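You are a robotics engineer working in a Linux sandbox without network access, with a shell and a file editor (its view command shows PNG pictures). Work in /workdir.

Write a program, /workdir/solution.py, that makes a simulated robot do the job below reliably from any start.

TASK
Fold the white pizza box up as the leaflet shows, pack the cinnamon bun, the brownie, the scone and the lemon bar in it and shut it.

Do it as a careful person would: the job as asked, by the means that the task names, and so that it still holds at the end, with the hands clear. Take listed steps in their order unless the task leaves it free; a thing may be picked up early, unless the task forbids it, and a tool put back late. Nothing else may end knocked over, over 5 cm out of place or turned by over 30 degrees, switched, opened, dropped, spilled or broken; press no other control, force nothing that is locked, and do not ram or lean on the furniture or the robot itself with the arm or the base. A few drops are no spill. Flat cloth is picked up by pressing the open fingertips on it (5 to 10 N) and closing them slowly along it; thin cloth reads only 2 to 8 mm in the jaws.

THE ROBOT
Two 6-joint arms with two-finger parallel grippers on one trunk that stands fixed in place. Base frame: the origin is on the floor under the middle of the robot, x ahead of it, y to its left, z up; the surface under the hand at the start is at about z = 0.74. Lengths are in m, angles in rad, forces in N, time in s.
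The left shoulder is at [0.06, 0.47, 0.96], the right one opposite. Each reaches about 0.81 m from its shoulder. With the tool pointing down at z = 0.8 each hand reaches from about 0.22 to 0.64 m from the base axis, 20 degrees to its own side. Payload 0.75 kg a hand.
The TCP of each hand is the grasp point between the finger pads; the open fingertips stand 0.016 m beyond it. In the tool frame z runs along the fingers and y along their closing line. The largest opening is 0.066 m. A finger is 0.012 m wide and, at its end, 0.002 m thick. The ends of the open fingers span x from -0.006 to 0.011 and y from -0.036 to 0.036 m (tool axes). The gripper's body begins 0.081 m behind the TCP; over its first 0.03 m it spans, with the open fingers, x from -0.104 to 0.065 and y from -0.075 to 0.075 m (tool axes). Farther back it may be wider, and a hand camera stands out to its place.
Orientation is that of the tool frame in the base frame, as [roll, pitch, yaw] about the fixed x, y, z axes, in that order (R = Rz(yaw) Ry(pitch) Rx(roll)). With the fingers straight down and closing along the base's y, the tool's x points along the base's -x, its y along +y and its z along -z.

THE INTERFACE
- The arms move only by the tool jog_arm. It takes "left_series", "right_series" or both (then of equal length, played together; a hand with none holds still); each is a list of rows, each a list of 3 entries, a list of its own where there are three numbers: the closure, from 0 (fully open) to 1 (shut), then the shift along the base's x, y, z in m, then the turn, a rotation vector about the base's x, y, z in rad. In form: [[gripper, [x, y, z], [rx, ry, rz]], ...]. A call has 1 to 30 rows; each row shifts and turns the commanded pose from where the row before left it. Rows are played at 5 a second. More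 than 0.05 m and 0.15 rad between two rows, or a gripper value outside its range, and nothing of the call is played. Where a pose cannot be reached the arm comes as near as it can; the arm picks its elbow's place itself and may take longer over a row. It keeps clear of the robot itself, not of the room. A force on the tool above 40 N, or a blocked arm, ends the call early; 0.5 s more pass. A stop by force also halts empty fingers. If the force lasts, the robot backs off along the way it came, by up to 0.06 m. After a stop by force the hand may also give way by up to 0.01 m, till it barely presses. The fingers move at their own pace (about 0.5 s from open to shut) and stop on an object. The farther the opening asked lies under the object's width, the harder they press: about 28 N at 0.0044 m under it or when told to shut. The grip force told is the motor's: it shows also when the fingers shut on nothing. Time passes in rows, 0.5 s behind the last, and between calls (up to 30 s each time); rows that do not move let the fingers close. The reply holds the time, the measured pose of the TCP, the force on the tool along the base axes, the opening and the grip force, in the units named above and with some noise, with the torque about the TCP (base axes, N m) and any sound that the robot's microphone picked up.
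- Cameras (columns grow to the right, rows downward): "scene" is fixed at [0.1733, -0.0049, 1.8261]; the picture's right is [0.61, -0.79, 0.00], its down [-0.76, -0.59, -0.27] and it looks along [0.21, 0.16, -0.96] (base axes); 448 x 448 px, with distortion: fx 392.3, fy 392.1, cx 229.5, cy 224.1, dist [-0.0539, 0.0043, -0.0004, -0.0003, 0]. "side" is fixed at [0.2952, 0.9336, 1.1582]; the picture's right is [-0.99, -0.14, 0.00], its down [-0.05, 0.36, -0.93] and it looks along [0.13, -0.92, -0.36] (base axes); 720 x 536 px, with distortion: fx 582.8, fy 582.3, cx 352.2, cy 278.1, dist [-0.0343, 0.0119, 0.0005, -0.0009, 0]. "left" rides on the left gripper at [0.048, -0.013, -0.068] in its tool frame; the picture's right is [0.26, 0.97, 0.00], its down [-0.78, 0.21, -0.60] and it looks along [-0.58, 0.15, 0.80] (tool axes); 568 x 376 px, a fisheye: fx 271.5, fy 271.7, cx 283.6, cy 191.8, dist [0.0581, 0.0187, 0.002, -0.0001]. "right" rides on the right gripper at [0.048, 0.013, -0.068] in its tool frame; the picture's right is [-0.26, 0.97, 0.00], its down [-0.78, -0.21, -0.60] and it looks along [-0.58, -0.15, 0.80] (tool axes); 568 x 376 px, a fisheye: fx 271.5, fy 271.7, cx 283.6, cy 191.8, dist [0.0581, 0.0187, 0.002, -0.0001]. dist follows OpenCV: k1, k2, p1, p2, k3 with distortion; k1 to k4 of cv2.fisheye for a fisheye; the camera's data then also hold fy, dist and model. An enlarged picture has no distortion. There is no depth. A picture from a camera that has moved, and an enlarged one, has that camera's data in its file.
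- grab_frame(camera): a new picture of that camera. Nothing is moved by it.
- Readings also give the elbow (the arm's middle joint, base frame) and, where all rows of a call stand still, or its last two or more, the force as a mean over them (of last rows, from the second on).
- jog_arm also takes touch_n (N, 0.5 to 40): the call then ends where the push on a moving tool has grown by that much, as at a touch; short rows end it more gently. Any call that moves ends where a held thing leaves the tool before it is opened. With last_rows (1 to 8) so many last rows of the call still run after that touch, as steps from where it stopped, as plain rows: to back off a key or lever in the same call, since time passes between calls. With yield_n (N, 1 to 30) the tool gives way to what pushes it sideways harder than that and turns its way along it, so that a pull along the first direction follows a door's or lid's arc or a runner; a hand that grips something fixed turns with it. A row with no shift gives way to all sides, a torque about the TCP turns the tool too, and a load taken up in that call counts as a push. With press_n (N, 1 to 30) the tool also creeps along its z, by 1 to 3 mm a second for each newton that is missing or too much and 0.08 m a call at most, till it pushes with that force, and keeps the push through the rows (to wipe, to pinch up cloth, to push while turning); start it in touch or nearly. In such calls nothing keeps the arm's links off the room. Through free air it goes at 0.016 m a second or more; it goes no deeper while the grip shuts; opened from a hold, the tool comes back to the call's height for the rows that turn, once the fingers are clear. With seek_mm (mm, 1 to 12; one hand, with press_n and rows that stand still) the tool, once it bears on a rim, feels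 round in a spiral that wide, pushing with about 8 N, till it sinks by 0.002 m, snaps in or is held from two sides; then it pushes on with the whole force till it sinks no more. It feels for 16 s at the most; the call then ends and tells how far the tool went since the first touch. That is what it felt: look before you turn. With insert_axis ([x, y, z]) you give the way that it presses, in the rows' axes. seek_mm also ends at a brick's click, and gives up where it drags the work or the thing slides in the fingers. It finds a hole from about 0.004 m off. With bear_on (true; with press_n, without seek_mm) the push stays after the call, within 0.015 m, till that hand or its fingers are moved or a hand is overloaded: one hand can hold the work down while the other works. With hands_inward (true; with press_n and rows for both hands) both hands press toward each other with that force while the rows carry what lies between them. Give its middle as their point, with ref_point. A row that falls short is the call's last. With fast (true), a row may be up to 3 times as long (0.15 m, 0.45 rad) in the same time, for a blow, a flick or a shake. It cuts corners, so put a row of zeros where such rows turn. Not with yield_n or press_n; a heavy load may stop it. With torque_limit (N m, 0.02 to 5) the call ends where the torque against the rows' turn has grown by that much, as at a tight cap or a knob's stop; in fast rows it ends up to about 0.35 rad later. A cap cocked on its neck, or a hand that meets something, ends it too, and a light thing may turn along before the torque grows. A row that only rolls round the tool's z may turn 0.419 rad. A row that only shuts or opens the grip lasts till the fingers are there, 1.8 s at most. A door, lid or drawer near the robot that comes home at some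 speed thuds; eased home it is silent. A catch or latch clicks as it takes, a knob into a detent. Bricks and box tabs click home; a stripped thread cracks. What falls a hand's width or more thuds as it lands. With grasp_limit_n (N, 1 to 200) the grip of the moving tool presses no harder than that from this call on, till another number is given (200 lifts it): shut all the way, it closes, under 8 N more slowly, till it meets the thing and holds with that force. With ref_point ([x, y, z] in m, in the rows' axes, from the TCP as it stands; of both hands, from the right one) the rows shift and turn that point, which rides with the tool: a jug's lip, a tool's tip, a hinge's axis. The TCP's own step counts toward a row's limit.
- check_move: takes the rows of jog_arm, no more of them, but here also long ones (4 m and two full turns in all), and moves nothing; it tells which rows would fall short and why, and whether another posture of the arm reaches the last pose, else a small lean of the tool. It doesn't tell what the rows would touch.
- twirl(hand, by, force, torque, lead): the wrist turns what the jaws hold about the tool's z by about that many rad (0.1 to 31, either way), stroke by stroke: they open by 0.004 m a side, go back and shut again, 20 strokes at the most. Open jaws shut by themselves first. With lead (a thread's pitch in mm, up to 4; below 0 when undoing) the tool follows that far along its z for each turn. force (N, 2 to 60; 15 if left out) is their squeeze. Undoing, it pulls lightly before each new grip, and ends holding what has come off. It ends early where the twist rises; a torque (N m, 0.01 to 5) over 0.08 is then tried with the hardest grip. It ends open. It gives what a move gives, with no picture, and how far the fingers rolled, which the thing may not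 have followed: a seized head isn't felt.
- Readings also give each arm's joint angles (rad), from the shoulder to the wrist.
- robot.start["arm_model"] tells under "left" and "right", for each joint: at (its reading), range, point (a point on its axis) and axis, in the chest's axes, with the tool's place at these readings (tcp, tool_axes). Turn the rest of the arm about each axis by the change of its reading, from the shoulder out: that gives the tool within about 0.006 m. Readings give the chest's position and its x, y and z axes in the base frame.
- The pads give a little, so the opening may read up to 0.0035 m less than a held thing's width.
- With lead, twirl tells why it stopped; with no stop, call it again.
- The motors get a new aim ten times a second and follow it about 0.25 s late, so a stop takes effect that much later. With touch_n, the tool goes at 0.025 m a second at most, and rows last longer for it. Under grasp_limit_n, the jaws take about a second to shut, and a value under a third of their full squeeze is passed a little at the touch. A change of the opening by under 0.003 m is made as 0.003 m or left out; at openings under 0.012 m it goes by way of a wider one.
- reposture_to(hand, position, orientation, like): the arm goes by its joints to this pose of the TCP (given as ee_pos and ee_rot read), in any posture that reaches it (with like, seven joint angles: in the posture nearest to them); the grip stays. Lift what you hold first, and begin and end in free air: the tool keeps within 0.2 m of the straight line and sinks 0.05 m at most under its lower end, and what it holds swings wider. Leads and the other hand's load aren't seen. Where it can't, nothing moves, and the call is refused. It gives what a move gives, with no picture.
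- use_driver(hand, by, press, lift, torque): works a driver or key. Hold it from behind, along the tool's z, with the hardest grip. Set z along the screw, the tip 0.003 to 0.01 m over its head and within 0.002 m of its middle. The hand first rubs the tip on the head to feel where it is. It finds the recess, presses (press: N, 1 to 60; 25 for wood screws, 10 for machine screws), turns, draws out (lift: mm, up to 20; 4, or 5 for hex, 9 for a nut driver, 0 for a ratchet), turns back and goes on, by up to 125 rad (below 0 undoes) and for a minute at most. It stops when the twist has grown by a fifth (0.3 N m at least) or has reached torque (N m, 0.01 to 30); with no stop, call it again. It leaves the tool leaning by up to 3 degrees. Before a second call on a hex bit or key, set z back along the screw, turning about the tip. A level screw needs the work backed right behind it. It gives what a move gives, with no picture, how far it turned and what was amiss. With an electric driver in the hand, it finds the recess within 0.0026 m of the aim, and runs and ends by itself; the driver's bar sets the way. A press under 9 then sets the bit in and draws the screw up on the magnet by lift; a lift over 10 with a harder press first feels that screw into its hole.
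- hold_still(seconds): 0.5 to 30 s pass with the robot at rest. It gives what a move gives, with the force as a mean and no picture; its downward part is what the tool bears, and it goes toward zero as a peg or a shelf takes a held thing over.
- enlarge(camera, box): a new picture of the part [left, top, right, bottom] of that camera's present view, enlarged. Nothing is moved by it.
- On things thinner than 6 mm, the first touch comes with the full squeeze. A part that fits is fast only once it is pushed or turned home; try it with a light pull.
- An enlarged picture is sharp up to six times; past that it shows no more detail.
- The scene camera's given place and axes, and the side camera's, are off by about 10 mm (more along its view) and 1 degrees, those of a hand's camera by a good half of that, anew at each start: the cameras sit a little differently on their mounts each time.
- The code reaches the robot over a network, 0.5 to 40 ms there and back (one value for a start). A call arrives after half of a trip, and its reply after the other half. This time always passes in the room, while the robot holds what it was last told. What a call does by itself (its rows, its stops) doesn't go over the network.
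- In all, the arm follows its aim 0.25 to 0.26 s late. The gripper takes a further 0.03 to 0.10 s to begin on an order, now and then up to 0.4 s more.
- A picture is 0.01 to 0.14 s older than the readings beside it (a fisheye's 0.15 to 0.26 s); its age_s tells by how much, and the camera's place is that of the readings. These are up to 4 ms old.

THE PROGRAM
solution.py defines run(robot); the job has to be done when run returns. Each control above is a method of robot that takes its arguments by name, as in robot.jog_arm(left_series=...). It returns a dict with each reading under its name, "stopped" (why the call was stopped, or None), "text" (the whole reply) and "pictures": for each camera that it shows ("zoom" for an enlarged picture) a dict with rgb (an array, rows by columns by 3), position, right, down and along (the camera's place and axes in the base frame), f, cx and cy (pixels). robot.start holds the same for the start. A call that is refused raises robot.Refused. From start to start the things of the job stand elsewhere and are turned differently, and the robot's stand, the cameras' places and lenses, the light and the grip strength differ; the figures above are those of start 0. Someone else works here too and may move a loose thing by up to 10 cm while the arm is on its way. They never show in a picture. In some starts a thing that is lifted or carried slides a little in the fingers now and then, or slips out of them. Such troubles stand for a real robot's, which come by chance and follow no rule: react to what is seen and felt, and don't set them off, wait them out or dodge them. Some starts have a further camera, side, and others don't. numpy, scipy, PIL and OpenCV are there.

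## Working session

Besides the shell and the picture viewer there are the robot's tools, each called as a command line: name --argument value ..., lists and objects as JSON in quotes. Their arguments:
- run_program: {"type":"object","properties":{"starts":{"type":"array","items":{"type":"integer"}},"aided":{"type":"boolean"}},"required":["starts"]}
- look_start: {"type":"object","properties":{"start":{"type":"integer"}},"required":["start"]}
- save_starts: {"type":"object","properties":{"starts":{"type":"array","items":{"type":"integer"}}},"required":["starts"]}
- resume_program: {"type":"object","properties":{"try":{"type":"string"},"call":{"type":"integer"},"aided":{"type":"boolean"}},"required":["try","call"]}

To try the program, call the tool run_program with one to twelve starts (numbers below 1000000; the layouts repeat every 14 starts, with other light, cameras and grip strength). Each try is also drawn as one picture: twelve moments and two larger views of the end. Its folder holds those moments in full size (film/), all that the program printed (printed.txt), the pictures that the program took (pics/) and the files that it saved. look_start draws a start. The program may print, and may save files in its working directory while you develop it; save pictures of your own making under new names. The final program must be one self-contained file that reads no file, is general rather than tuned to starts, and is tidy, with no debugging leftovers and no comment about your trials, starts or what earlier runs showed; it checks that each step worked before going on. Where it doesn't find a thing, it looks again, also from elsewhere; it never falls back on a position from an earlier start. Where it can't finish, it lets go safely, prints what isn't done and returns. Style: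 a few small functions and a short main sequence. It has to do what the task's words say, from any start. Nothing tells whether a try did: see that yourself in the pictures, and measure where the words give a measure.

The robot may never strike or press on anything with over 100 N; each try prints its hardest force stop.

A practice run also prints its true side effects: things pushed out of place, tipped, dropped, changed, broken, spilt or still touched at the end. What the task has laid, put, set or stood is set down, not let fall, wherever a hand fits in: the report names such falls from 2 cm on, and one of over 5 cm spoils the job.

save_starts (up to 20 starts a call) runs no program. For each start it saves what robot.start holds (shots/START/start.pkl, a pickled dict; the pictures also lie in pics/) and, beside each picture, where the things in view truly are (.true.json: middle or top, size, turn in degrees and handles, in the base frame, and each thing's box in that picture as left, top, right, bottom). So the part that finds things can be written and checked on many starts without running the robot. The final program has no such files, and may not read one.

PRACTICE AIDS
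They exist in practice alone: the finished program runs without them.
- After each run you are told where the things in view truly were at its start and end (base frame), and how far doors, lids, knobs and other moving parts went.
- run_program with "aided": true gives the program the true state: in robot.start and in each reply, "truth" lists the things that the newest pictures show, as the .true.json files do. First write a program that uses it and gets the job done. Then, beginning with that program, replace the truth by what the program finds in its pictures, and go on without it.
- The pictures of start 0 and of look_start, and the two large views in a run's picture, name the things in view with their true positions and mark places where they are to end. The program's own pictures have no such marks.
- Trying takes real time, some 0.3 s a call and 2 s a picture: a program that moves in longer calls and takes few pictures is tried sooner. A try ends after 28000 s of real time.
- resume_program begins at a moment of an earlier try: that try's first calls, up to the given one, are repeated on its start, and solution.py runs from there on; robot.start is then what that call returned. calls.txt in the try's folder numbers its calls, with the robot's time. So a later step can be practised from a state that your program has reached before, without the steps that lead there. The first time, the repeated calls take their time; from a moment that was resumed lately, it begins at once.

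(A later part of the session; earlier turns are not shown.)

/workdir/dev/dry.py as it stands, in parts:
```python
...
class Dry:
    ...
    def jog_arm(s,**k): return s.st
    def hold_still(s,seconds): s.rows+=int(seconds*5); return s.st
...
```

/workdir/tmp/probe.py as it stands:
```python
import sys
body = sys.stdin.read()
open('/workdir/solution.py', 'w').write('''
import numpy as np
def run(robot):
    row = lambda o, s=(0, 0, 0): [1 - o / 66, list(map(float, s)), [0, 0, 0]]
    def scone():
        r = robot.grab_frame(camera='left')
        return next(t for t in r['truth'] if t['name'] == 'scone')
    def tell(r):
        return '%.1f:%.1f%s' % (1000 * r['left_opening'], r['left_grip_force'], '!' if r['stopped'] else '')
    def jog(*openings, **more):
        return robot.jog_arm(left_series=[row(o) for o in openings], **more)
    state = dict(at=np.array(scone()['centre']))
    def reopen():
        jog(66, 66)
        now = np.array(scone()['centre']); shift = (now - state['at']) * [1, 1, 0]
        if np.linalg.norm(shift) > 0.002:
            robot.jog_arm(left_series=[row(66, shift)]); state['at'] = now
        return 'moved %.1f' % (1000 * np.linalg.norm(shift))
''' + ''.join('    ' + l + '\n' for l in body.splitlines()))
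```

```bash
cd /workdir && python3 tmp/oval.py 090_start180 085_start180; python3 tmp/probe.py <<'EOF'
out = []
for k in range(36):
    r = jog(44, 22, 0, 0, 0, 0, 0, 0, grasp_limit_n=1); text = tell(r)
    if k % 3 == 2:
        up = robot.jog_arm(left_series=[row(0, (0, 0, 0.008))] * 2 + [row(0, (0.03, 0, 0)), row(0, (-0.03, 0, 0))]); text += '^' + tell(up)
        if up['stopped']: print(*out, text, up['text'][:200]); return
        robot.jog_arm(left_series=[row(0, (0, 0, -0.008))] * 2)
    out += [text]
    reopen()
print(*out)
EOF
```

```text
090_start180 38.1/39.4 40.8/45.9 40.8/45.9
085_start180Traceback (most recent call last):
  File "/workdir/tmp/oval.py", line 37, in <module>
    cv2.imwrite('/workdir/tmp/m.png',np.vstack([np.hstack(ims[k:k+8]) for k in range(0,len(ims),8)]))
                                     ~~~~~~~~~^^^^^^^^^^^^^^^^^^^^^^^^^^^^^^^^^^^^^^^^^^^^^^^^^^^^^^
    return _nx.concatenate(arrs, 0, dtype=dtype, casting=casting)
           ~~~~~~~~~~~~~~~^^^^^^^^^^^^^^^^^^^^^^^^^^^^^^^^^^^^^^^
ValueError: need at least one array to concatenate
```

resume_program --try "081_start180" --call 571 --aided true

```text
start 180: the program ran to its end; ended at 1301 s after 142 calls; force stops 0; side effects: none; picture: runs/091_start180/film.png
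truly, at the start (base frame, m): white pizza box middle [0.332, -0.161, 0.741], turned 153.0 degrees; cinnamon bun middle [0.471, 0.129, 0.762], turned -150.0 degrees; white pizza box inside top [0.331, -0.163, 0.743], turned 153.0 degrees; brownie middle [0.549, 0.172, 0.761], turned -144.0 degrees; scone middle [0.596, 0.092, 0.763], turned -130.0 degrees; lemon bar middle [0.518, 0.049, 0.76], turned -65.0 degrees; white pizza box right side middle [0.241, -0.115, 0.741], turned to -0.0 degrees (shut 90.0, open 0.0); white pizza box back wall middle [0.283, -0.257, 0.741], turned to -0.0 degrees (shut 90.0, open 0.0); white pizza box front wall middle [0.38, -0.065, 0.741], turned to -0.0 degrees (shut 90.0, open 0.0); white pizza box left side middle [0.423, -0.207, 0.741], turned to -0.0 degrees (shut 90.0, open 0.0); white pizza box wall top middle [0.393, -0.04, 0.741], turned to -0.0 degrees (shut 90.0, open 0.0); white pizza box right back ear middle [0.192, -0.21, 0.741], turned to 0.0 degrees (shut 90.0, open 0.0); white pizza box right front ear middle [0.289, -0.019, 0.741], turned to -0.0 degrees (shut 90.0, open 0.0); white pizza box left back ear middle [0.374, -0.302, 0.741], turned to 0.0 degrees (shut 90.0, open 0.0); white pizza box left front ear middle [0.471, -0.111, 0.741], turned to -0.0 degrees (shut 90.0, open 0.0); white pizza box inner wall middle [0.406, -0.014, 0.741], turned to 0.0 degrees (shut 90.0, open 0.0)
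truly, at the end (base frame, m): white pizza box middle [0.373, -0.027, 0.741], turned -175.0 degrees; cinnamon bun middle [0.35, -0.073, 0.755], turned 168.0 degrees; white pizza box inside top [0.373, -0.029, 0.743], turned -175.0 degrees; brownie middle [0.34, -0.004, 0.754], turned -175.0 degrees; scone middle [0.666, 0.092, 0.754], turned -150.0 degrees; lemon bar middle [0.409, -0.064, 0.753], turned -86.0 degrees; bun board middle [0.517, 0.104, 0.745], turned 27.0 degrees; towel middle [0.851, 0.118, 0.756], its own corners [[0.96, 0.152, 0.745], [0.848, 0.232, 0.742], [0.713, 0.088, 0.743], [0.856, 0.015, 0.741]], 26% lying open; white pizza box left side middle [0.449, -0.02, 0.767], turned to 88.9 degrees (shut 90.0, open 0.0); white pizza box front wall middle [0.365, 0.055, 0.767], turned to 89.5 degrees (shut 90.0, open 0.0); white pizza box inner wall middle [0.366, 0.047, 0.768], turned to 98.1 degrees (shut 90.0, open 0.0); white pizza box wall top middle [0.365, 0.051, 0.793], turned to 81.0 degrees (shut 90.0, open 0.0); white pizza box lid flap middle [0.394, -0.252, 0.901], turned to 56.1 degrees (shut 90.0, open 0.0); white pizza box left back ear middle [0.428, -0.1, 0.768], turned to 90.3 degrees (shut 90.0, open 0.0); white pizza box right lid wing middle [0.318, -0.197, 0.844], turned to 92.6 degrees (shut 90.0, open 0.0); white pizza box back wall middle [0.382, -0.128, 0.758], turned to 38.8 degrees (shut 90.0, open 0.0)
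truly, parts that move: white pizza box right side turns from 90 (shut) to 0 (open) degrees: -0 at the start, -0 to -0 on the way, -0 at the end; white pizza box back wall turns from 90 (shut) to 0 (open) degrees: -0 at the start, -0 to 39 on the way, 38.8 at the end; white pizza box front wall turns from 90 (shut) to 0 (open) degrees: -0 at the start, -0 to 89.5 on the way, 89.5 at the end; white pizza box left side turns from 90 (shut) to 0 (open) degrees: -0 at the start, -0 to 88.9 on the way, 88.9 at the end; white pizza box wall top turns from 90 (shut) to 0 (open) degrees: -0 at the start, -0 to 81 on the way, 81 at the end; white pizza box right back ear turns from 90 (shut) to 0 (open) degrees: 0 at the start, 0 to 0 on the way, 0 at the end; white pizza box right front ear turns from 90 (shut) to 0 (open) degrees: -0 at the start, -0 to -0 on the way, -0 at the end; white pizza box left back ear turns from 90 (shut) to 0 (open) degrees: 0 at the start, 0 to 90.3 on the way, 90.3 at the end
42.6:2.5 42.6:1.8 42.7:2.1^42.7:2.8 46.2:1.1 44.6:1.4 40.3:3.6^40.5:3.7 44.2:1.6 44.5:0.6 41.3:2.5^41.3:2.6 0.0:19.4 0.0:7.3 0.0:8.4^0.0:8.5 0.0:0.1 0.0:25.7 0.0:0.0^0.0:0.1 0.0:7.1 0.0:7.5 0.0:0.0^0.0:0.1 0.0:7.0 0.3:0.1 0.0:0.1^0.0:0.2 0.0:9.0 0.3:0.1 0.3:0.0^0.3:0.0 0.0:9.1 0.0:8.2 0.0:7.5^0.0:7.9 0.0:11.1 0.0:0.1 0.0:0.1^0.0:0.2 0.0:6.8 0.0:0.0 0.0:0.1^0.0:0.0 0.0:0.0 0.0:0.0 0.0:0.1^0.0:0.1
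```

```bash
cd /workdir && python3 - <<'EOF'
import cv2,glob,numpy as np,os
fs=sorted(glob.glob('/workdir/runs/091_start180/pics/*_left.png'))[1:13]
ims=[]
for f in fs:
    c=cv2.resize(cv2.imread(f),(400,265),interpolation=cv2.INTER_AREA); cv2.putText(c,os.path.basename(f)[:3],(5,20),0,0.6,(0,255,0),2); ims.append(c)
cv2.imwrite('/workdir/tmp/m.png',np.vstack([np.hstack(ims[k:k+4]) for k in range(0,12,4)]))
EOF
```

```text
(no output)
```

View /workdir/tmp/m.png

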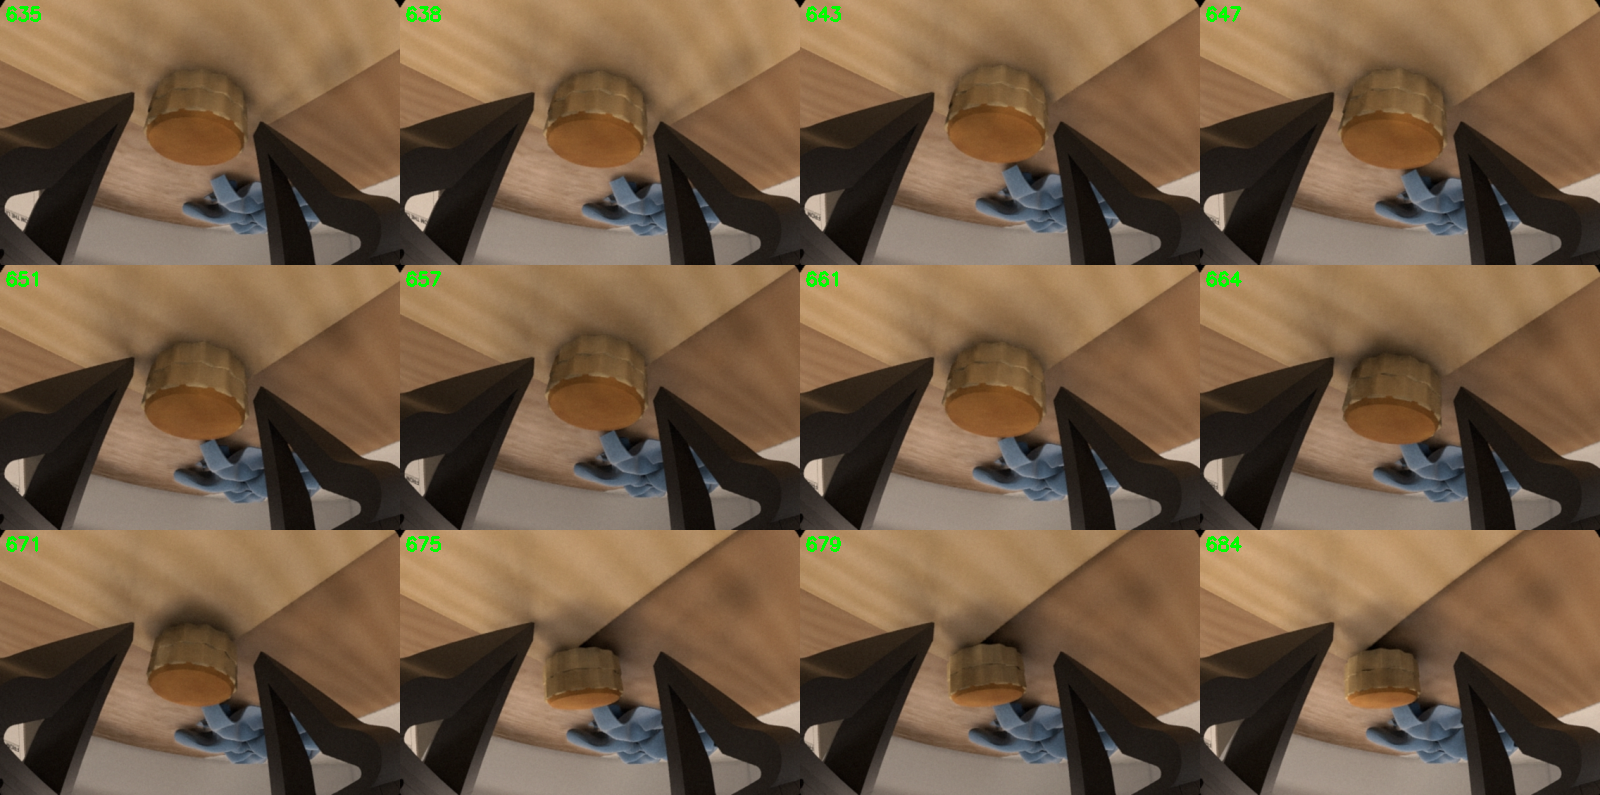

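```bash
cd /workdir && cat > tmp/carry_test.txt <<'EOF'
out = []; home = state['at'] + [-0.015, 0.005, 0]
for k in range(30):
    r = jog(44, 22, 0, 0, 0, 0, 0, 0, grasp_limit_n=LIMIT); text = tell(r)
    back = (home - state['at']) * [1, 1, 0]
    up = robot.jog_arm(left_series=[row(0, (0, 0, 0.03))] * 2 + [row(0, (-0.022, -0.02, 0))] * 3 + [row(0, (0.022, 0.02, 0))] * 3 + [row(0, back)]); text += '^' + tell(up)
    if up['stopped'] or up['left_opening'] < 0.03: print(*out, text, up['stopped']); scone(); return
    robot.jog_arm(left_series=[row(0, (0, 0, -0.02))] * 2 + [row(0, (0, 0, -0.005))] * 4); state['at'] = state['at'] + back
    out += [text]
    reopen()
print(*out)
EOF
sed s/LIMIT/1/ tmp/carry_test.txt | python3 tmp/probe.py
```

```text
(no output)
```

resume_program --try "081_start180" --call 571 --aided true

```text
start 180: the program ran to its end; ended at 1065 s after 28 calls; force stops 0; side effects: scone was let fall 3 cm into its place; picture: runs/092_start180/film.png
truly, at the start (base frame, m): white pizza box middle [0.332, -0.161, 0.741], turned 153.0 degrees; cinnamon bun middle [0.471, 0.129, 0.762], turned -150.0 degrees; white pizza box inside top [0.331, -0.163, 0.743], turned 153.0 degrees; brownie middle [0.549, 0.172, 0.761], turned -144.0 degrees; scone middle [0.596, 0.092, 0.763], turned -130.0 degrees; lemon bar middle [0.518, 0.049, 0.76], turned -65.0 degrees; white pizza box right side middle [0.241, -0.115, 0.741], turned to -0.0 degrees (shut 90.0, open 0.0); white pizza box back wall middle [0.283, -0.257, 0.741], turned to -0.0 degrees (shut 90.0, open 0.0); white pizza box front wall middle [0.38, -0.065, 0.741], turned to -0.0 degrees (shut 90.0, open 0.0); white pizza box left side middle [0.423, -0.207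, 0.741], turned to -0.0 degrees (shut 90.0, open 0.0); white pizza box wall top middle [0.393, -0.04, 0.741], turned to -0.0 degrees (shut 90.0, open 0.0); white pizza box right back ear middle [0.192, -0.21, 0.741], turned to 0.0 degrees (shut 90.0, open 0.0); white pizza box right front ear middle [0.289, -0.019, 0.741], turned to -0.0 degrees (shut 90.0, open 0.0); white pizza box left back ear middle [0.374, -0.302, 0.741], turned to 0.0 degrees (shut 90.0, open 0.0); white pizza box left front ear middle [0.471, -0.111, 0.741], turned to -0.0 degrees (shut 90.0, open 0.0); white pizza box inner wall middle [0.406, -0.014, 0.741], turned to 0.0 degrees (shut 90.0, open 0.0)
truly, at the end (base frame, m): white pizza box middle [0.375, -0.026, 0.741], turned -175.0 degrees; cinnamon bun middle [0.351, -0.072, 0.755], turned 167.0 degrees; white pizza box inside top [0.375, -0.027, 0.743], turned -175.0 degrees; brownie middle [0.343, -0.003, 0.754], turned -175.0 degrees; scone middle [0.516, 0.061, 0.763], turned -149.0 degrees; lemon bar middle [0.411, -0.064, 0.753], turned -87.0 degrees; bun board middle [0.539, 0.118, 0.745], turned 33.0 degrees; white pizza box left side middle [0.452, -0.02, 0.767], turned to 88.9 degrees (shut 90.0, open 0.0); white pizza box wall top middle [0.369, 0.053, 0.793], turned to 81.0 degrees (shut 90.0, open 0.0); white pizza box front wall middle [0.369, 0.056, 0.767], turned to 89.5 degrees (shut 90.0, open 0.0); white pizza box inner wall middle [0.369, 0.049, 0.768], turned to 98.1 degrees (shut 90.0, open 0.0); white pizza box left back ear middle [0.43, -0.1, 0.768], turned to 90.3 degrees (shut 90.0, open 0.0); towel middle [0.851, 0.118, 0.756], its own corners [[0.96, 0.152, 0.745], [0.848, 0.232, 0.742], [0.713, 0.088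, 0.743], [0.856, 0.015, 0.741]], 26% lying open; white pizza box lid flap middle [0.393, -0.251, 0.902], turned to 56.1 degrees (shut 90.0, open 0.0); white pizza box back wall middle [0.383, -0.127, 0.758], turned to 39.0 degrees (shut 90.0, open 0.0); white pizza box left lid wing middle [0.458, -0.184, 0.844], turned to 94.9 degrees (shut 90.0, open 0.0)
truly, parts that move: white pizza box right side turns from 90 (shut) to 0 (open) degrees: -0 at the start, -0 to 88.7 on the way, 88.7 at the end; white pizza box back wall turns from 90 (shut) to 0 (open) degrees: -0 at the start, -0 to 39 on the way, 39 at the end; white pizza box front wall turns from 90 (shut) to 0 (open) degrees: -0 at the start, -0 to 89.5 on the way, 89.5 at the end; white pizza box left side turns from 90 (shut) to 0 (open) degrees: -0 at the start, -0 to 88.9 on the way, 88.9 at the end; white pizza box wall top turns from 90 (shut) to 0 (open) degrees: -0 at the start, -0 to 81 on the way, 81 at the end; white pizza box right back ear turns from 90 (shut) to 0 (open) degrees: 0 at the start, 0 to 0 on the way, 0 at the end; white pizza box right front ear turns from 90 (shut) to 0 (open) degrees: -0 at the start, -0 to -0 on the way, -0 at the end; white pizza box left back ear turns from 90 (shut) to 0 (open) degrees: 0 at the start, 0 to 90.3 on the way, 90.3 at the end
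42.6:2.5^42.6:2.1 46.7:0.3^43.0:2.3 44.5:1.2^42.7:2.0 44.3:1.2^44.3:0.8 44.5:1.4^23.8:0.1! stopped in row 8 (left hand): the held thing left the tool; the commanded pose is now the measured one
```

```bash
cd /workdir && cat > tmp/carry_test.txt <<'EOF'
out = []; home = state['at'] + [-0.015, 0.005, 0]
for k in range(30):
    r = jog(44, 22, 0, 0, 0, 0, 0, 0, grasp_limit_n=1); text = tell(r)
    for limit in (1.5, 2, 2.5, 3, 4):
        if r['left_opening'] < 0.0432: break
        r = jog(0, 0, 0, grasp_limit_n=limit); text += '>' + tell(r)
    back = (home - state['at']) * [1, 1, 0]
    up = robot.jog_arm(left_series=[row(0, (0, 0, 0.03))] * 2 + [row(0, (-0.022, -0.02, 0))] * 3 + [row(0, (0.022, 0.02, 0))] * 3 + [row(0, back)]); text += '^' + tell(up)[:4]
    if up['stopped'] or up['left_opening'] < 0.03: print(*out, text, up['stopped']); scone(); return
    robot.jog_arm(left_series=[row(0, (0, 0, -0.02))] * 2 + [row(0, (0, 0, -0.005))] * 4); state['at'] = state['at'] + back
    out += [text]
    reopen()
print(*out)
EOF
cat tmp/carry_test.txt | python3 tmp/probe.py
```

```text
(no output)
```

resume_program --try "081_start180" --call 571 --aided true

```text
start 180: the program ran to its end; ended at 1324 s after 190 calls; force stops 0; side effects: scone broken; picture: runs/093_start180/film.png
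truly, at the start (base frame, m): white pizza box middle [0.332, -0.161, 0.741], turned 153.0 degrees; cinnamon bun middle [0.471, 0.129, 0.762], turned -150.0 degrees; white pizza box inside top [0.331, -0.163, 0.743], turned 153.0 degrees; brownie middle [0.549, 0.172, 0.761], turned -144.0 degrees; scone middle [0.596, 0.092, 0.763], turned -130.0 degrees; lemon bar middle [0.518, 0.049, 0.76], turned -65.0 degrees; white pizza box right side middle [0.241, -0.115, 0.741], turned to -0.0 degrees (shut 90.0, open 0.0); white pizza box back wall middle [0.283, -0.257, 0.741], turned to -0.0 degrees (shut 90.0, open 0.0); white pizza box front wall middle [0.38, -0.065, 0.741], turned to -0.0 degrees (shut 90.0, open 0.0); white pizza box left side middle [0.423, -0.207, 0.741], turned to -0.0 degrees (shut 90.0, open 0.0); white pizza box wall top middle [0.393, -0.04, 0.741], turned to -0.0 degrees (shut 90.0, open 0.0); white pizza box right back ear middle [0.192, -0.21, 0.741], turned to 0.0 degrees (shut 90.0, open 0.0); white pizza box right front ear middle [0.289, -0.019, 0.741], turned to -0.0 degrees (shut 90.0, open 0.0); white pizza box left back ear middle [0.374, -0.302, 0.741], turned to 0.0 degrees (shut 90.0, open 0.0); white pizza box left front ear middle [0.471, -0.111, 0.741], turned to -0.0 degrees (shut 90.0, open 0.0); white pizza box inner wall middle [0.406, -0.014, 0.741], turned to 0.0 degrees (shut 90.0, open 0.0)
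truly, at the end (base frame, m): white pizza box middle [0.375, -0.026, 0.741], turned -175.0 degrees; cinnamon bun middle [0.351, -0.072, 0.755], turned 167.0 degrees; white pizza box inside top [0.375, -0.027, 0.743], turned -175.0 degrees; brownie middle [0.343, -0.003, 0.754], turned -175.0 degrees; scone middle [0.589, 0.11, 0.764], turned -138.0 degrees; lemon bar middle [0.411, -0.064, 0.753], turned -87.0 degrees; bun board middle [0.539, 0.118, 0.745], turned 33.0 degrees; white pizza box left side middle [0.452, -0.02, 0.767], turned to 88.9 degrees (shut 90.0, open 0.0); white pizza box front wall middle [0.369, 0.056, 0.767], turned to 89.5 degrees (shut 90.0, open 0.0); white pizza box inner wall middle [0.369, 0.049, 0.768], turned to 98.1 degrees (shut 90.0, open 0.0); white pizza box wall top middle [0.369, 0.053, 0.793], turned to 81.0 degrees (shut 90.0, open 0.0); white pizza box left back ear middle [0.43, -0.1, 0.768], turned to 90.3 degrees (shut 90.0, open 0.0); towel middle [0.851, 0.118, 0.756], its own corners [[0.96, 0.152, 0.745], [0.848, 0.232, 0.742], [0.713, 0.088, 0.743], [0.856, 0.015, 0.741]], 26% lying open; white pizza box lid flap middle [0.393, -0.251, 0.902], turned to 56.1 degrees (shut 90.0, open 0.0); white pizza box back wall middle [0.383, -0.127, 0.758], turned to 39.0 degrees (shut 90.0, open 0.0); white pizza box right side middle [0.298, -0.032, 0.767], turned to 88.7 degrees (shut 90.0, open 0.0)
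truly, parts that move: white pizza box right side turns from 90 (shut) to 0 (open) degrees: -0 at the start, -0 to 88.7 on the way, 88.7 at the end; white pizza box back wall turns from 90 (shut) to 0 (open) degrees: -0 at the start, -0 to 39 on the way, 39 at the end; white pizza box front wall turns from 90 (shut) to 0 (open) degrees: -0 at the start, -0 to 89.5 on the way, 89.5 at the end; white pizza box left side turns from 90 (shut) to 0 (open) degrees: -0 at the start, -0 to 88.9 on the way, 88.9 at the end; white pizza box wall top turns from 90 (shut) to 0 (open) degrees: -0 at the start, -0 to 81 on the way, 81 at the end; white pizza box right back ear turns from 90 (shut) to 0 (open) degrees: 0 at the start, 0 to 0 on the way, 0 at the end; white pizza box right front ear turns from 90 (shut) to 0 (open) degrees: -0 at the start, -0 to -0 on the way, -0 at the end; white pizza box left back ear turns from 90 (shut) to 0 (open) degrees: 0 at the start, 0 to 90.3 on the way, 90.3 at the end
42.6:2.6^42.6 42.4:2.6^42.4 44.5:1.1>44.6:1.5>44.6:1.1>42.7:2.2^42.7 42.7:3.1^42.7 42.9:2.4^42.9 43.5:2.1>43.5:2.3>43.4:2.0>43.4:1.6>43.4:1.7>40.3:4.0^40.3 45.9:0.4>41.8:9.3^37.4 37.1:3.6^37.1 41.4:0.6^41.4 42.2:0.8^42.2 42.2:0.7^40.6 36.8:2.5^37.1 42.2:0.6^42.2 38.6:2.5^38.2 42.2:0.8^42.4 42.2:0.9^42.2 38.6:2.3^38.6 38.1:2.4^38.1 42.6:1.2^38.6 37.1:3.3^37.3 41.4:1.5^41.4 41.8:0.9^41.8 39.4:1.7^39.4 37.4:1.3^36.5 41.1:0.9^41.1 38.4:2.7^38.2 37.1:2.4^37.4 35.5:10.8^36.6 36.5:3.4^36.8 34.1:2.3^35.5
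```

```bash
cd /workdir && python3 tmp/probe.py <<'EOF'
out = []
for k in range(30):
    t = robot.hold_still(seconds=0.5)['clock']
    r = jog(0, 0, 0, 0, 0, 0, 0, 0, grasp_limit_n=3)
    out += [tell(r) + '(%.1f)' % (r['clock'] - t)]
    reopen()
print(*out)
EOF
```

```text
(no output)
```

resume_program --try "081_start180" --call 571 --aided true

```text
start 180: the program ran to its end; ended at 1224 s after 134 calls; force stops 0; side effects: scone broken; picture: runs/094_start180/film.png
truly, at the start (base frame, m): white pizza box middle [0.332, -0.161, 0.741], turned 153.0 degrees; cinnamon bun middle [0.471, 0.129, 0.762], turned -150.0 degrees; white pizza box inside top [0.331, -0.163, 0.743], turned 153.0 degrees; brownie middle [0.549, 0.172, 0.761], turned -144.0 degrees; scone middle [0.596, 0.092, 0.763], turned -130.0 degrees; lemon bar middle [0.518, 0.049, 0.76], turned -65.0 degrees; white pizza box right side middle [0.241, -0.115, 0.741], turned to -0.0 degrees (shut 90.0, open 0.0); white pizza box back wall middle [0.283, -0.257, 0.741], turned to -0.0 degrees (shut 90.0, open 0.0); white pizza box front wall middle [0.38, -0.065, 0.741], turned to -0.0 degrees (shut 90.0, open 0.0); white pizza box left side middle [0.423, -0.207, 0.741], turned to -0.0 degrees (shut 90.0, open 0.0); white pizza box wall top middle [0.393, -0.04, 0.741], turned to -0.0 degrees (shut 90.0, open 0.0); white pizza box right back ear middle [0.192, -0.21, 0.741], turned to 0.0 degrees (shut 90.0, open 0.0); white pizza box right front ear middle [0.289, -0.019, 0.741], turned to -0.0 degrees (shut 90.0, open 0.0); white pizza box left back ear middle [0.374, -0.302, 0.741], turned to 0.0 degrees (shut 90.0, open 0.0); white pizza box left front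 ear middle [0.471, -0.111, 0.741], turned to -0.0 degrees (shut 90.0, open 0.0); white pizza box inner wall middle [0.406, -0.014, 0.741], turned to 0.0 degrees (shut 90.0, open 0.0)
truly, at the end (base frame, m): white pizza box middle [0.375, -0.026, 0.741], turned -175.0 degrees; cinnamon bun middle [0.351, -0.072, 0.755], turned 167.0 degrees; white pizza box inside top [0.375, -0.027, 0.743], turned -175.0 degrees; brownie middle [0.343, -0.003, 0.754], turned -175.0 degrees; scone middle [0.615, 0.11, 0.764], turned -138.0 degrees; lemon bar middle [0.411, -0.064, 0.753], turned -87.0 degrees; bun board middle [0.538, 0.118, 0.745], turned 33.0 degrees; white pizza box left side middle [0.452, -0.02, 0.767], turned to 88.9 degrees (shut 90.0, open 0.0); towel middle [0.851, 0.118, 0.756], its own corners [[0.96, 0.152, 0.745], [0.848, 0.232, 0.742], [0.713, 0.088, 0.743], [0.856, 0.015, 0.741]], 26% lying open; white pizza box front wall middle [0.369, 0.056, 0.767], turned to 89.5 degrees (shut 90.0, open 0.0); white pizza box inner wall middle [0.369, 0.049, 0.768], turned to 98.1 degrees (shut 90.0, open 0.0); white pizza box wall top middle [0.369, 0.053, 0.793], turned to 81.0 degrees (shut 90.0, open 0.0); white pizza box left back ear middle [0.43, -0.1, 0.768], turned to 90.3 degrees (shut 90.0, open 0.0); white pizza box lid flap middle [0.393, -0.251, 0.902], turned to 56.1 degrees (shut 90.0, open 0.0); white pizza box back wall middle [0.383, -0.127, 0.758], turned to 39.0 degrees (shut 90.0, open 0.0); white pizza box right lid wing middle [0.317, -0.195, 0.844], turned to 92.6 degrees (shut 90.0, open 0.0)
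truly, parts that move: white pizza box right side turns from 90 (shut) to 0 (open) degrees: -0 at the start, -0 to 88.7 on the way, 88.7 at the end; white pizza box back wall turns from 90 (shut) to 0 (open) degrees: -0 at the start, -0 to 39 on the way, 39 at the end; white pizza box front wall turns from 90 (shut) to 0 (open) degrees: -0 at the start, -0 to 89.5 on the way, 89.5 at the end; white pizza box left side turns from 90 (shut) to 0 (open) degrees: -0 at the start, -0 to 88.9 on the way, 88.9 at the end; white pizza box wall top turns from 90 (shut) to 0 (open) degrees: -0 at the start, -0 to 81 on the way, 81 at the end; white pizza box right back ear turns from 90 (shut) to 0 (open) degrees: 0 at the start, 0 to 0 on the way, 0 at the end; white pizza box right front ear turns from 90 (shut) to 0 (open) degrees: -0 at the start, -0 to -0 on the way, -0 at the end; white pizza box left back ear turns from 90 (shut) to 0 (open) degrees: 0 at the start, 0 to 90.3 on the way, 90.3 at the end
43.5:2.4(3.3) 36.6:1.2(4.1) 40.6:1.7(3.5) 35.5:1.1(4.1) 39.7:1.8(3.7) 36.2:4.0(4.1) 38.1:2.5(3.5) 37.1:2.9(3.7) 38.2:2.2(3.7) 36.2:2.7(4.1) 37.8:1.8(3.5) 37.0:2.9(4.3) 37.1:2.6(3.8) 36.2:4.2(4.2) 38.1:2.3(3.7) 34.7:0.8(4.3) 35.8:3.1(4.2) 33.9:2.0(4.4) 36.2:3.6(4.4) 33.4:9.9(4.3) 35.0:3.2(4.2) 34.2:3.3(4.4) 36.2:2.7(3.7) 35.0:4.2(4.5) 33.8:5.5(4.4) 36.2:2.0(3.7) 35.7:3.2(3.9) 35.8:2.6(3.7) 36.2:2.0(3.7) 35.8:3.3(4.2)
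```

```bash
cd /workdir && python3 tmp/oval.py 093_start180 094_start180
```

```text
093_start180 38.1/39.4 43.4/45.5 43.5/45.6 43.7/45.9 43.2/45.2 43.6/45.7 43.3/45.7 40.4/45.7 40.8/45.2 40.9/45.7 40.9/45.7 41.0/45.8 40.7/46.0 41.0/45.7 40.5/45.6 40.8/45.5 41.0/45.6 40.5/45.8 40.6/45.8 40.7/45.7 40.7/45.7 40.9/46.2 40.9/46.1 40.8/46.0 40.2/46.1 40.7/46.0 40.4/45.8 40.3/45.7 40.1/45.6 40.4/46.1 39.2/45.8
094_start180 38.1/39.4 43.6/45.9 40.5/46.1 40.6/45.9 39.8/46.0 39.8/46.1 40.3/46.4 40.0/45.9 40.1/46.0 40.0/45.9 40.0/46.1 40.2/46.1 40.0/45.8 40.1/46.2 40.1/46.3 40.1/46.1 39.1/46.3 39.1/46.3 39.0/46.2 39.0/46.5 38.4/46.0 38.4/46.0 38.5/46.0 38.5/46.0 38.4/45.8 38.3/45.9 38.5/45.9 38.5/45.9 38.4/45.7 38.6/45.9 38.2/45.8
```

```bash
cd /workdir && cat > tmp/carry_test.txt <<'EOF'
out = []; home = state['at'] + [-0.015, 0.005, 0]; B = BOUND
for k in range(30):
    r = jog(B, B, B, B, B, grasp_limit_n=LIMIT); text = tell(r)
    if r['stopped']: r = jog(B, B); text += '>' + tell(r)
    back = (home - state['at']) * [1, 1, 0]
    up = robot.jog_arm(left_series=[row(B, (0, 0, 0.03))] * 2 + [row(B, (-0.022, -0.02, 0))] * 3 + [row(B, (0.022, 0.02, 0))] * 3 + [row(B, back)]); text += '^' + tell(up)
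    if up['stopped'] or up['left_opening'] < 0.03: print(*out, text, up['stopped'], scone()); return
    robot.jog_arm(left_series=[row(B, (0, 0, -0.02))] * 2 + [row(B, (0, 0, -0.005))] * 4); state['at'] = state['at'] + back
    out += [text]
    reopen()
print(*out)
EOF
sed 's/LIMIT/3/;s/BOUND/41.5/' tmp/carry_test.txt | python3 tmp/probe.py
```

```text
(no output)
```

resume_program --try "081_start180" --call 571 --aided true

```text
start 180: the program ran to its end; ended at 1044 s after 16 calls; force stops 0; side effects: scone is still touched; picture: runs/095_start180/film.png
truly, at the start (base frame, m): white pizza box middle [0.332, -0.161, 0.741], turned 153.0 degrees; cinnamon bun middle [0.471, 0.129, 0.762], turned -150.0 degrees; white pizza box inside top [0.331, -0.163, 0.743], turned 153.0 degrees; brownie middle [0.549, 0.172, 0.761], turned -144.0 degrees; scone middle [0.596, 0.092, 0.763], turned -130.0 degrees; lemon bar middle [0.518, 0.049, 0.76], turned -65.0 degrees; white pizza box right side middle [0.241, -0.115, 0.741], turned to -0.0 degrees (shut 90.0, open 0.0); white pizza box back wall middle [0.283, -0.257, 0.741], turned to -0.0 degrees (shut 90.0, open 0.0); white pizza box front wall middle [0.38, -0.065, 0.741], turned to -0.0 degrees (shut 90.0, open 0.0); white pizza box left side middle [0.423, -0.207, 0.741], turned to -0.0 degrees (shut 90.0, open 0.0); white pizza box wall top middle [0.393, -0.04, 0.741], turned to -0.0 degrees (shut 90.0, open 0.0); white pizza box right back ear middle [0.192, -0.21, 0.741], turned to 0.0 degrees (shut 90.0, open 0.0); white pizza box right front ear middle [0.289, -0.019, 0.741], turned to -0.0 degrees (shut 90.0, open 0.0); white pizza box left back ear middle [0.374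, -0.302, 0.741], turned to 0.0 degrees (shut 90.0, open 0.0); white pizza box left front ear middle [0.471, -0.111, 0.741], turned to -0.0 degrees (shut 90.0, open 0.0); white pizza box inner wall middle [0.406, -0.014, 0.741], turned to 0.0 degrees (shut 90.0, open 0.0)
truly, at the end (base frame, m): white pizza box middle [0.375, -0.026, 0.741], turned -175.0 degrees; cinnamon bun middle [0.351, -0.072, 0.755], turned 167.0 degrees; white pizza box inside top [0.375, -0.027, 0.743], turned -175.0 degrees; brownie middle [0.343, -0.003, 0.754], turned -175.0 degrees; scone middle [0.591, 0.115, 0.825], turned -130.0 degrees; lemon bar middle [0.411, -0.064, 0.753], turned -87.0 degrees; bun board middle [0.539, 0.118, 0.745], turned 33.0 degrees; white pizza box left side middle [0.452, -0.02, 0.767], turned to 88.9 degrees (shut 90.0, open 0.0); white pizza box wall top middle [0.369, 0.053, 0.793], turned to 81.0 degrees (shut 90.0, open 0.0); white pizza box front wall middle [0.369, 0.056, 0.767], turned to 89.5 degrees (shut 90.0, open 0.0); white pizza box inner wall middle [0.369, 0.049, 0.768], turned to 98.1 degrees (shut 90.0, open 0.0); white pizza box left back ear middle [0.43, -0.1, 0.768], turned to 90.3 degrees (shut 90.0, open 0.0); towel middle [0.851, 0.118, 0.756], its own corners [[0.96, 0.152, 0.745], [0.848, 0.232, 0.742], [0.713, 0.088, 0.743], [0.856, 0.015, 0.741]], 26% lying open; white pizza box lid flap middle [0.393, -0.251, 0.902], turned to 56.1 degrees (shut 90.0, open 0.0); white pizza box back wall middle [0.383, -0.127, 0.758], turned to 39.0 degrees (shut 90.0, open 0.0); white pizza box left lid wing middle [0.458, -0.184, 0.844], turned to 94.9 degrees (shut 90.0, open 0.0)
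truly, parts that move: white pizza box right side turns from 90 (shut) to 0 (open) degrees: -0 at the start, -0 to 88.7 on the way, 88.7 at the end; white pizza box back wall turns from 90 (shut) to 0 (open) degrees: -0 at the start, -0 to 39 on the way, 39 at the end; white pizza box front wall turns from 90 (shut) to 0 (open) degrees: -0 at the start, -0 to 89.5 on the way, 89.5 at the end; white pizza box left side turns from 90 (shut) to 0 (open) degrees: -0 at the start, -0 to 88.9 on the way, 88.9 at the end; white pizza box wall top turns from 90 (shut) to 0 (open) degrees: -0 at the start, -0 to 81 on the way, 81 at the end; white pizza box right back ear turns from 90 (shut) to 0 (open) degrees: 0 at the start, 0 to 0 on the way, 0 at the end; white pizza box right front ear turns from 90 (shut) to 0 (open) degrees: -0 at the start, -0 to -0 on the way, -0 at the end; white pizza box left back ear turns from 90 (shut) to 0 (open) degrees: 0 at the start, 0 to 90.3 on the way, 90.3 at the end
43.5:2.1^42.2:2.2 42.6:2.4^42.6:2.4 42.4:2.2^40.3:3.5! stopped in row 9 (left hand): the held thing left the tool; the commanded pose is now the measured one {'name': 'scone', 'centre': [0.591, 0.115, 0.825], 'size': [0.049, 0.049, 0.027], 'yaw': -130.0, 'tilt': 1, 'foot_top_z': [0.81, 0.839]}
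```

```bash
cd /workdir && python3 tmp/oval.py 095_start180
```

```text
095_start180 38.1/39.4 43.4/45.7 43.7/45.9 57.4/32.0
```

```bash
cd /workdir && cat > tmp/carry_test.txt <<'EOF'
out = []; home = state['at'] + [-0.015, 0.005, 0]; B = BOUND
z0 = robot.start['left_ee_pos'][2]
def play(shifts):
    mark = ''
    while shifts:
        r = robot.jog_arm(left_series=[row(B, s) for s in shifts])
        if not r['stopped']: break
        mark += '!'; shifts = shifts[int(r['stopped'].split('row ')[1].split()[0]):]
    return r, mark
for k in range(30):
    r = jog(B, B, B, B, B, grasp_limit_n=LIMIT); text = tell(r)
    p0 = np.array(r['left_ee_pos']); back = (home - state['at']) * [1, 1, 0]
    up, mark = play([(0, 0, 0.03)] * 2 + [(-0.022, -0.02, 0)] * 3 + [(0.022, 0.02, 0)] * 3 + [back]); text += '^' + tell(up).strip('!') + mark
    if scone()['centre'][2] < 0.79: print(*out, text, 'LOST', scone()); return
    for stage in (0.02, 0):
        d = np.r_[(p0 + back)[:2], z0 + stage] - up['left_ee_pos']
        up, mark = play([d / 4] * 4)
    state['at'] = state['at'] + back
    out += [text]
    reopen()
print(*out)
EOF
sed 's/LIMIT/3/;s/BOUND/41.5/' tmp/carry_test.txt | python3 tmp/probe.py
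```

```text
(no output)
```

resume_program --try "081_start180" --call 571 --aided true

```text
start 180: the program ran to its end; ended at 1055 s after 29 calls; force stops 0; side effects: scone broken; scone was let fall 5 cm into its place; picture: runs/096_start180/film.png
truly, at the start (base frame, m): white pizza box middle [0.332, -0.161, 0.741], turned 153.0 degrees; cinnamon bun middle [0.471, 0.129, 0.762], turned -150.0 degrees; white pizza box inside top [0.331, -0.163, 0.743], turned 153.0 degrees; brownie middle [0.549, 0.172, 0.761], turned -144.0 degrees; scone middle [0.596, 0.092, 0.763], turned -130.0 degrees; lemon bar middle [0.518, 0.049, 0.76], turned -65.0 degrees; white pizza box right side middle [0.241, -0.115, 0.741], turned to -0.0 degrees (shut 90.0, open 0.0); white pizza box back wall middle [0.283, -0.257, 0.741], turned to -0.0 degrees (shut 90.0, open 0.0); white pizza box front wall middle [0.38, -0.065, 0.741], turned to -0.0 degrees (shut 90.0, open 0.0); white pizza box left side middle [0.423, -0.207, 0.741], turned to -0.0 degrees (shut 90.0, open 0.0); white pizza box wall top middle [0.393, -0.04, 0.741], turned to -0.0 degrees (shut 90.0, open 0.0); white pizza box right back ear middle [0.192, -0.21, 0.741], turned to 0.0 degrees (shut 90.0, open 0.0); white pizza box right front ear middle [0.289, -0.019, 0.741], turned to -0.0 degrees (shut 90.0, open 0.0); white pizza box left back ear middle [0.374, -0.302, 0.741], turned to 0.0 degrees (shut 90.0, open 0.0); white pizza box left front ear middle [0.471, -0.111, 0.741], turned to -0.0 degrees (shut 90.0, open 0.0); white pizza box inner wall middle [0.406, -0.014, 0.741], turned to 0.0 degrees (shut 90.0, open 0.0)
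truly, at the end (base frame, m): white pizza box middle [0.375, -0.026, 0.741], turned -175.0 degrees; cinnamon bun middle [0.351, -0.072, 0.755], turned 167.0 degrees; white pizza box inside top [0.375, -0.027, 0.743], turned -175.0 degrees; brownie middle [0.343, -0.003, 0.754], turned -175.0 degrees; scone middle [0.531, 0.054, 0.764], turned 179.0 degrees; lemon bar middle [0.411, -0.064, 0.753], turned -87.0 degrees; bun board middle [0.539, 0.118, 0.745], turned 33.0 degrees; white pizza box left side middle [0.452, -0.02, 0.767], turned to 88.9 degrees (shut 90.0, open 0.0); white pizza box wall top middle [0.369, 0.053, 0.793], turned to 81.0 degrees (shut 90.0, open 0.0); white pizza box front wall middle [0.369, 0.056, 0.767], turned to 89.5 degrees (shut 90.0, open 0.0); white pizza box inner wall middle [0.369, 0.049, 0.768], turned to 98.1 degrees (shut 90.0, open 0.0); white pizza box left back ear middle [0.43, -0.1, 0.768], turned to 90.3 degrees (shut 90.0, open 0.0); towel middle [0.851, 0.118, 0.756], its own corners [[0.96, 0.152, 0.745], [0.848, 0.232, 0.742], [0.713, 0.088, 0.743], [0.856, 0.015, 0.741]], 26% lying open; white pizza box lid flap middle [0.393, -0.251, 0.902], turned to 56.1 degrees (shut 90.0, open 0.0); white pizza box back wall middle [0.383, -0.127, 0.758], turned to 39.0 degrees (shut 90.0, open 0.0); white pizza box left lid wing middle [0.458, -0.184, 0.844], turned to 94.9 degrees (shut 90.0, open 0.0)
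truly, parts that move: white pizza box right side turns from 90 (shut) to 0 (open) degrees: -0 at the start, -0 to 88.7 on the way, 88.7 at the end; white pizza box back wall turns from 90 (shut) to 0 (open) degrees: -0 at the start, -0 to 39 on the way, 39 at the end; white pizza box front wall turns from 90 (shut) to 0 (open) degrees: -0 at the start, -0 to 89.5 on the way, 89.5 at the end; white pizza box left side turns from 90 (shut) to 0 (open) degrees: -0 at the start, -0 to 88.9 on the way, 88.9 at the end; white pizza box wall top turns from 90 (shut) to 0 (open) degrees: -0 at the start, -0 to 81 on the way, 81 at the end; white pizza box right back ear turns from 90 (shut) to 0 (open) degrees: 0 at the start, 0 to 0 on the way, 0 at the end; white pizza box right front ear turns from 90 (shut) to 0 (open) degrees: -0 at the start, -0 to -0 on the way, -0 at the end; white pizza box left back ear turns from 90 (shut) to 0 (open) degrees: 0 at the start, 0 to 90.3 on the way, 90.3 at the end
43.5:2.1^42.2:1.8 41.4:1.0!^41.4:0.7 41.3:1.9!^41.3:1.3 48.3:0.1!^41.4:0.0 LOST {'name': 'scone', 'centre': [0.531, 0.054, 0.764], 'size': [0.049, 0.049, 0.027], 'yaw': 179.0, 'tilt': 0, 'foot_top_z': [0.75, 0.777]}
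```

```bash
cd /workdir && python3 tmp/oval.py 096_start180 | tr ' ' '\n' | awk 'NR%2==0' | tr '\n' ' '
```

```text
38.1/39.4 43.6/45.5 40.9/46.0 41.1/46.1 43.9/54.7 
```

```bash
cd /workdir && cat > tmp/carry_test.txt <<'EOF'
out = []; home = state['at'] + [-0.015, 0.005, 0]
for k in range(30):
    text = ''
    for limit in (1, 1, 1, 1, 1.5, 1.5, 2, 2, 3, 4):
        r = jog(66, 66, 44, 22, 0, 0, 0, 0, 0, 0, grasp_limit_n=limit)
        force = np.mean([robot.hold_still(seconds=0.5)['left_grip_force'] for _ in range(3)])
        if force > 1.8: break
        text += '.'
    text += '%.0f:%.1f' % (1000 * r['left_opening'], force)
    back = (home - state['at']) * [1, 1, 0]
    up = robot.jog_arm(left_series=[row(0, (0, 0, 0.03))] * 2 + [row(0, (-0.022, -0.02, 0))] * 3 + [row(0, (0.022, 0.02, 0))] * 3 + [row(0, back)])
    if abs(up['left_opening'] - r['left_opening']) > 0.0005: text += '^' + tell(up)
    if up['stopped'] or up['left_opening'] < 0.03: print(*out, text, up['stopped']); scone(); return
    robot.jog_arm(left_series=[row(0, (0, 0, -0.02))] * 2 + [row(0, (0, 0, -0.005))] * 4); state['at'] = state['at'] + back
    out += [text]
    reopen()
print(*out)
EOF
cat tmp/carry_test.txt | python3 tmp/probe.py
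```

```text
(no output)
```

resume_program --try "081_start180" --call 571 --aided true

```text
start 180: the program ran to its end; ended at 1664 s after 407 calls; force stops 0; side effects: scone broken; picture: runs/097_start180/film.png
truly, at the start (base frame, m): white pizza box middle [0.332, -0.161, 0.741], turned 153.0 degrees; cinnamon bun middle [0.471, 0.129, 0.762], turned -150.0 degrees; white pizza box inside top [0.331, -0.163, 0.743], turned 153.0 degrees; brownie middle [0.549, 0.172, 0.761], turned -144.0 degrees; scone middle [0.596, 0.092, 0.763], turned -130.0 degrees; lemon bar middle [0.518, 0.049, 0.76], turned -65.0 degrees; white pizza box right side middle [0.241, -0.115, 0.741], turned to -0.0 degrees (shut 90.0, open 0.0); white pizza box back wall middle [0.283, -0.257, 0.741], turned to -0.0 degrees (shut 90.0, open 0.0); white pizza box front wall middle [0.38, -0.065, 0.741], turned to -0.0 degrees (shut 90.0, open 0.0); white pizza box left side middle [0.423, -0.207, 0.741], turned to -0.0 degrees (shut 90.0, open 0.0); white pizza box wall top middle [0.393, -0.04, 0.741], turned to -0.0 degrees (shut 90.0, open 0.0); white pizza box right back ear middle [0.192, -0.21, 0.741], turned to 0.0 degrees (shut 90.0, open 0.0); white pizza box right front ear middle [0.289, -0.019, 0.741], turned to -0.0 degrees (shut 90.0, open 0.0); white pizza box left back ear middle [0.374, -0.302, 0.741], turned to 0.0 degrees (shut 90.0, open 0.0); white pizza box left front ear middle [0.471, -0.111, 0.741], turned to -0.0 degrees (shut 90.0, open 0.0); white pizza box inner wall middle [0.406, -0.014, 0.741], turned to 0.0 degrees (shut 90.0, open 0.0)
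truly, at the end (base frame, m): white pizza box middle [0.375, -0.026, 0.741], turned -175.0 degrees; cinnamon bun middle [0.351, -0.072, 0.755], turned 167.0 degrees; white pizza box inside top [0.375, -0.027, 0.743], turned -175.0 degrees; brownie middle [0.343, -0.003, 0.754], turned -175.0 degrees; scone middle [0.591, 0.11, 0.764], turned -139.0 degrees; lemon bar middle [0.411, -0.064, 0.753], turned -87.0 degrees; bun board middle [0.539, 0.118, 0.745], turned 33.0 degrees; white pizza box left side middle [0.452, -0.02, 0.767], turned to 88.9 degrees (shut 90.0, open 0.0); white pizza box front wall middle [0.369, 0.056, 0.767], turned to 89.5 degrees (shut 90.0, open 0.0); white pizza box inner wall middle [0.369, 0.049, 0.768], turned to 98.1 degrees (shut 90.0, open 0.0); white pizza box wall top middle [0.369, 0.053, 0.793], turned to 81.0 degrees (shut 90.0, open 0.0); white pizza box left back ear middle [0.43, -0.1, 0.768], turned to 90.3 degrees (shut 90.0, open 0.0); towel middle [0.851, 0.118, 0.756], its own corners [[0.96, 0.152, 0.745], [0.848, 0.232, 0.742], [0.713, 0.088, 0.743], [0.856, 0.015, 0.741]], 26% lying open; white pizza box lid flap middle [0.393, -0.251, 0.902], turned to 56.1 degrees (shut 90.0, open 0.0); white pizza box back wall middle [0.383, -0.127, 0.758], turned to 39.0 degrees (shut 90.0, open 0.0); white pizza box right side middle [0.298, -0.032, 0.767], turned to 88.7 degrees (shut 90.0, open 0.0)
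truly, parts that move: white pizza box right side turns from 90 (shut) to 0 (open) degrees: -0 at the start, -0 to 88.7 on the way, 88.7 at the end; white pizza box back wall turns from 90 (shut) to 0 (open) degrees: -0 at the start, -0 to 39 on the way, 39 at the end; white pizza box front wall turns from 90 (shut) to 0 (open) degrees: -0 at the start, -0 to 89.5 on the way, 89.5 at the end; white pizza box left side turns from 90 (shut) to 0 (open) degrees: -0 at the start, -0 to 88.9 on the way, 88.9 at the end; white pizza box wall top turns from 90 (shut) to 0 (open) degrees: -0 at the start, -0 to 81 on the way, 81 at the end; white pizza box right back ear turns from 90 (shut) to 0 (open) degrees: 0 at the start, 0 to 0 on the way, 0 at the end; white pizza box right front ear turns from 90 (shut) to 0 (open) degrees: -0 at the start, -0 to -0 on the way, -0 at the end; white pizza box left back ear turns from 90 (shut) to 0 (open) degrees: 0 at the start, 0 to 90.3 on the way, 90.3 at the end
.40:3.6^41.9:1.8 43:1.9 38:3.5^39.0:3.3 41:2.1 ..38:3.4 37:4.3^36.5:3.3 .40:5.7^36.5:3.5 35:3.1^36.5:3.6 36:6.7^36.3:3.8 ....36:3.9^36.2:4.0 38:2.0 38:1.9 39:2.2 38:2.2 38:2.2 38:2.2 ....38:2.3 .38:2.1 .35:3.4^36.3:3.5 36:3.5 35:3.6^36.2:3.7 38:2.1 ........36:4.0 ....36:3.5 .41:6.6^35.8:3.9 36:3.4 35:3.6^36.2:2.9 36:3.2^36.2:3.5 ......37:2.8 .34:3.0^35.8:2.9
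```

```bash
cd /workdir && python3 tmp/oval.py 097_start180 | tr ' ' '\n' | cut -d/ -f1 | tr '\n' ' '
```

```text
097_start180 39.5 39.3 38.1 43.1 43.1 42.0 41.9 42.0 39.8 39.8 39.9 40.0 39.8 40.0 40.1 39.8 39.8 40.0 40.2 40.0 39.8 39.9 40.0 39.6 39.6 39.4 39.5 39.6 39.6 39.4 39.4 
```

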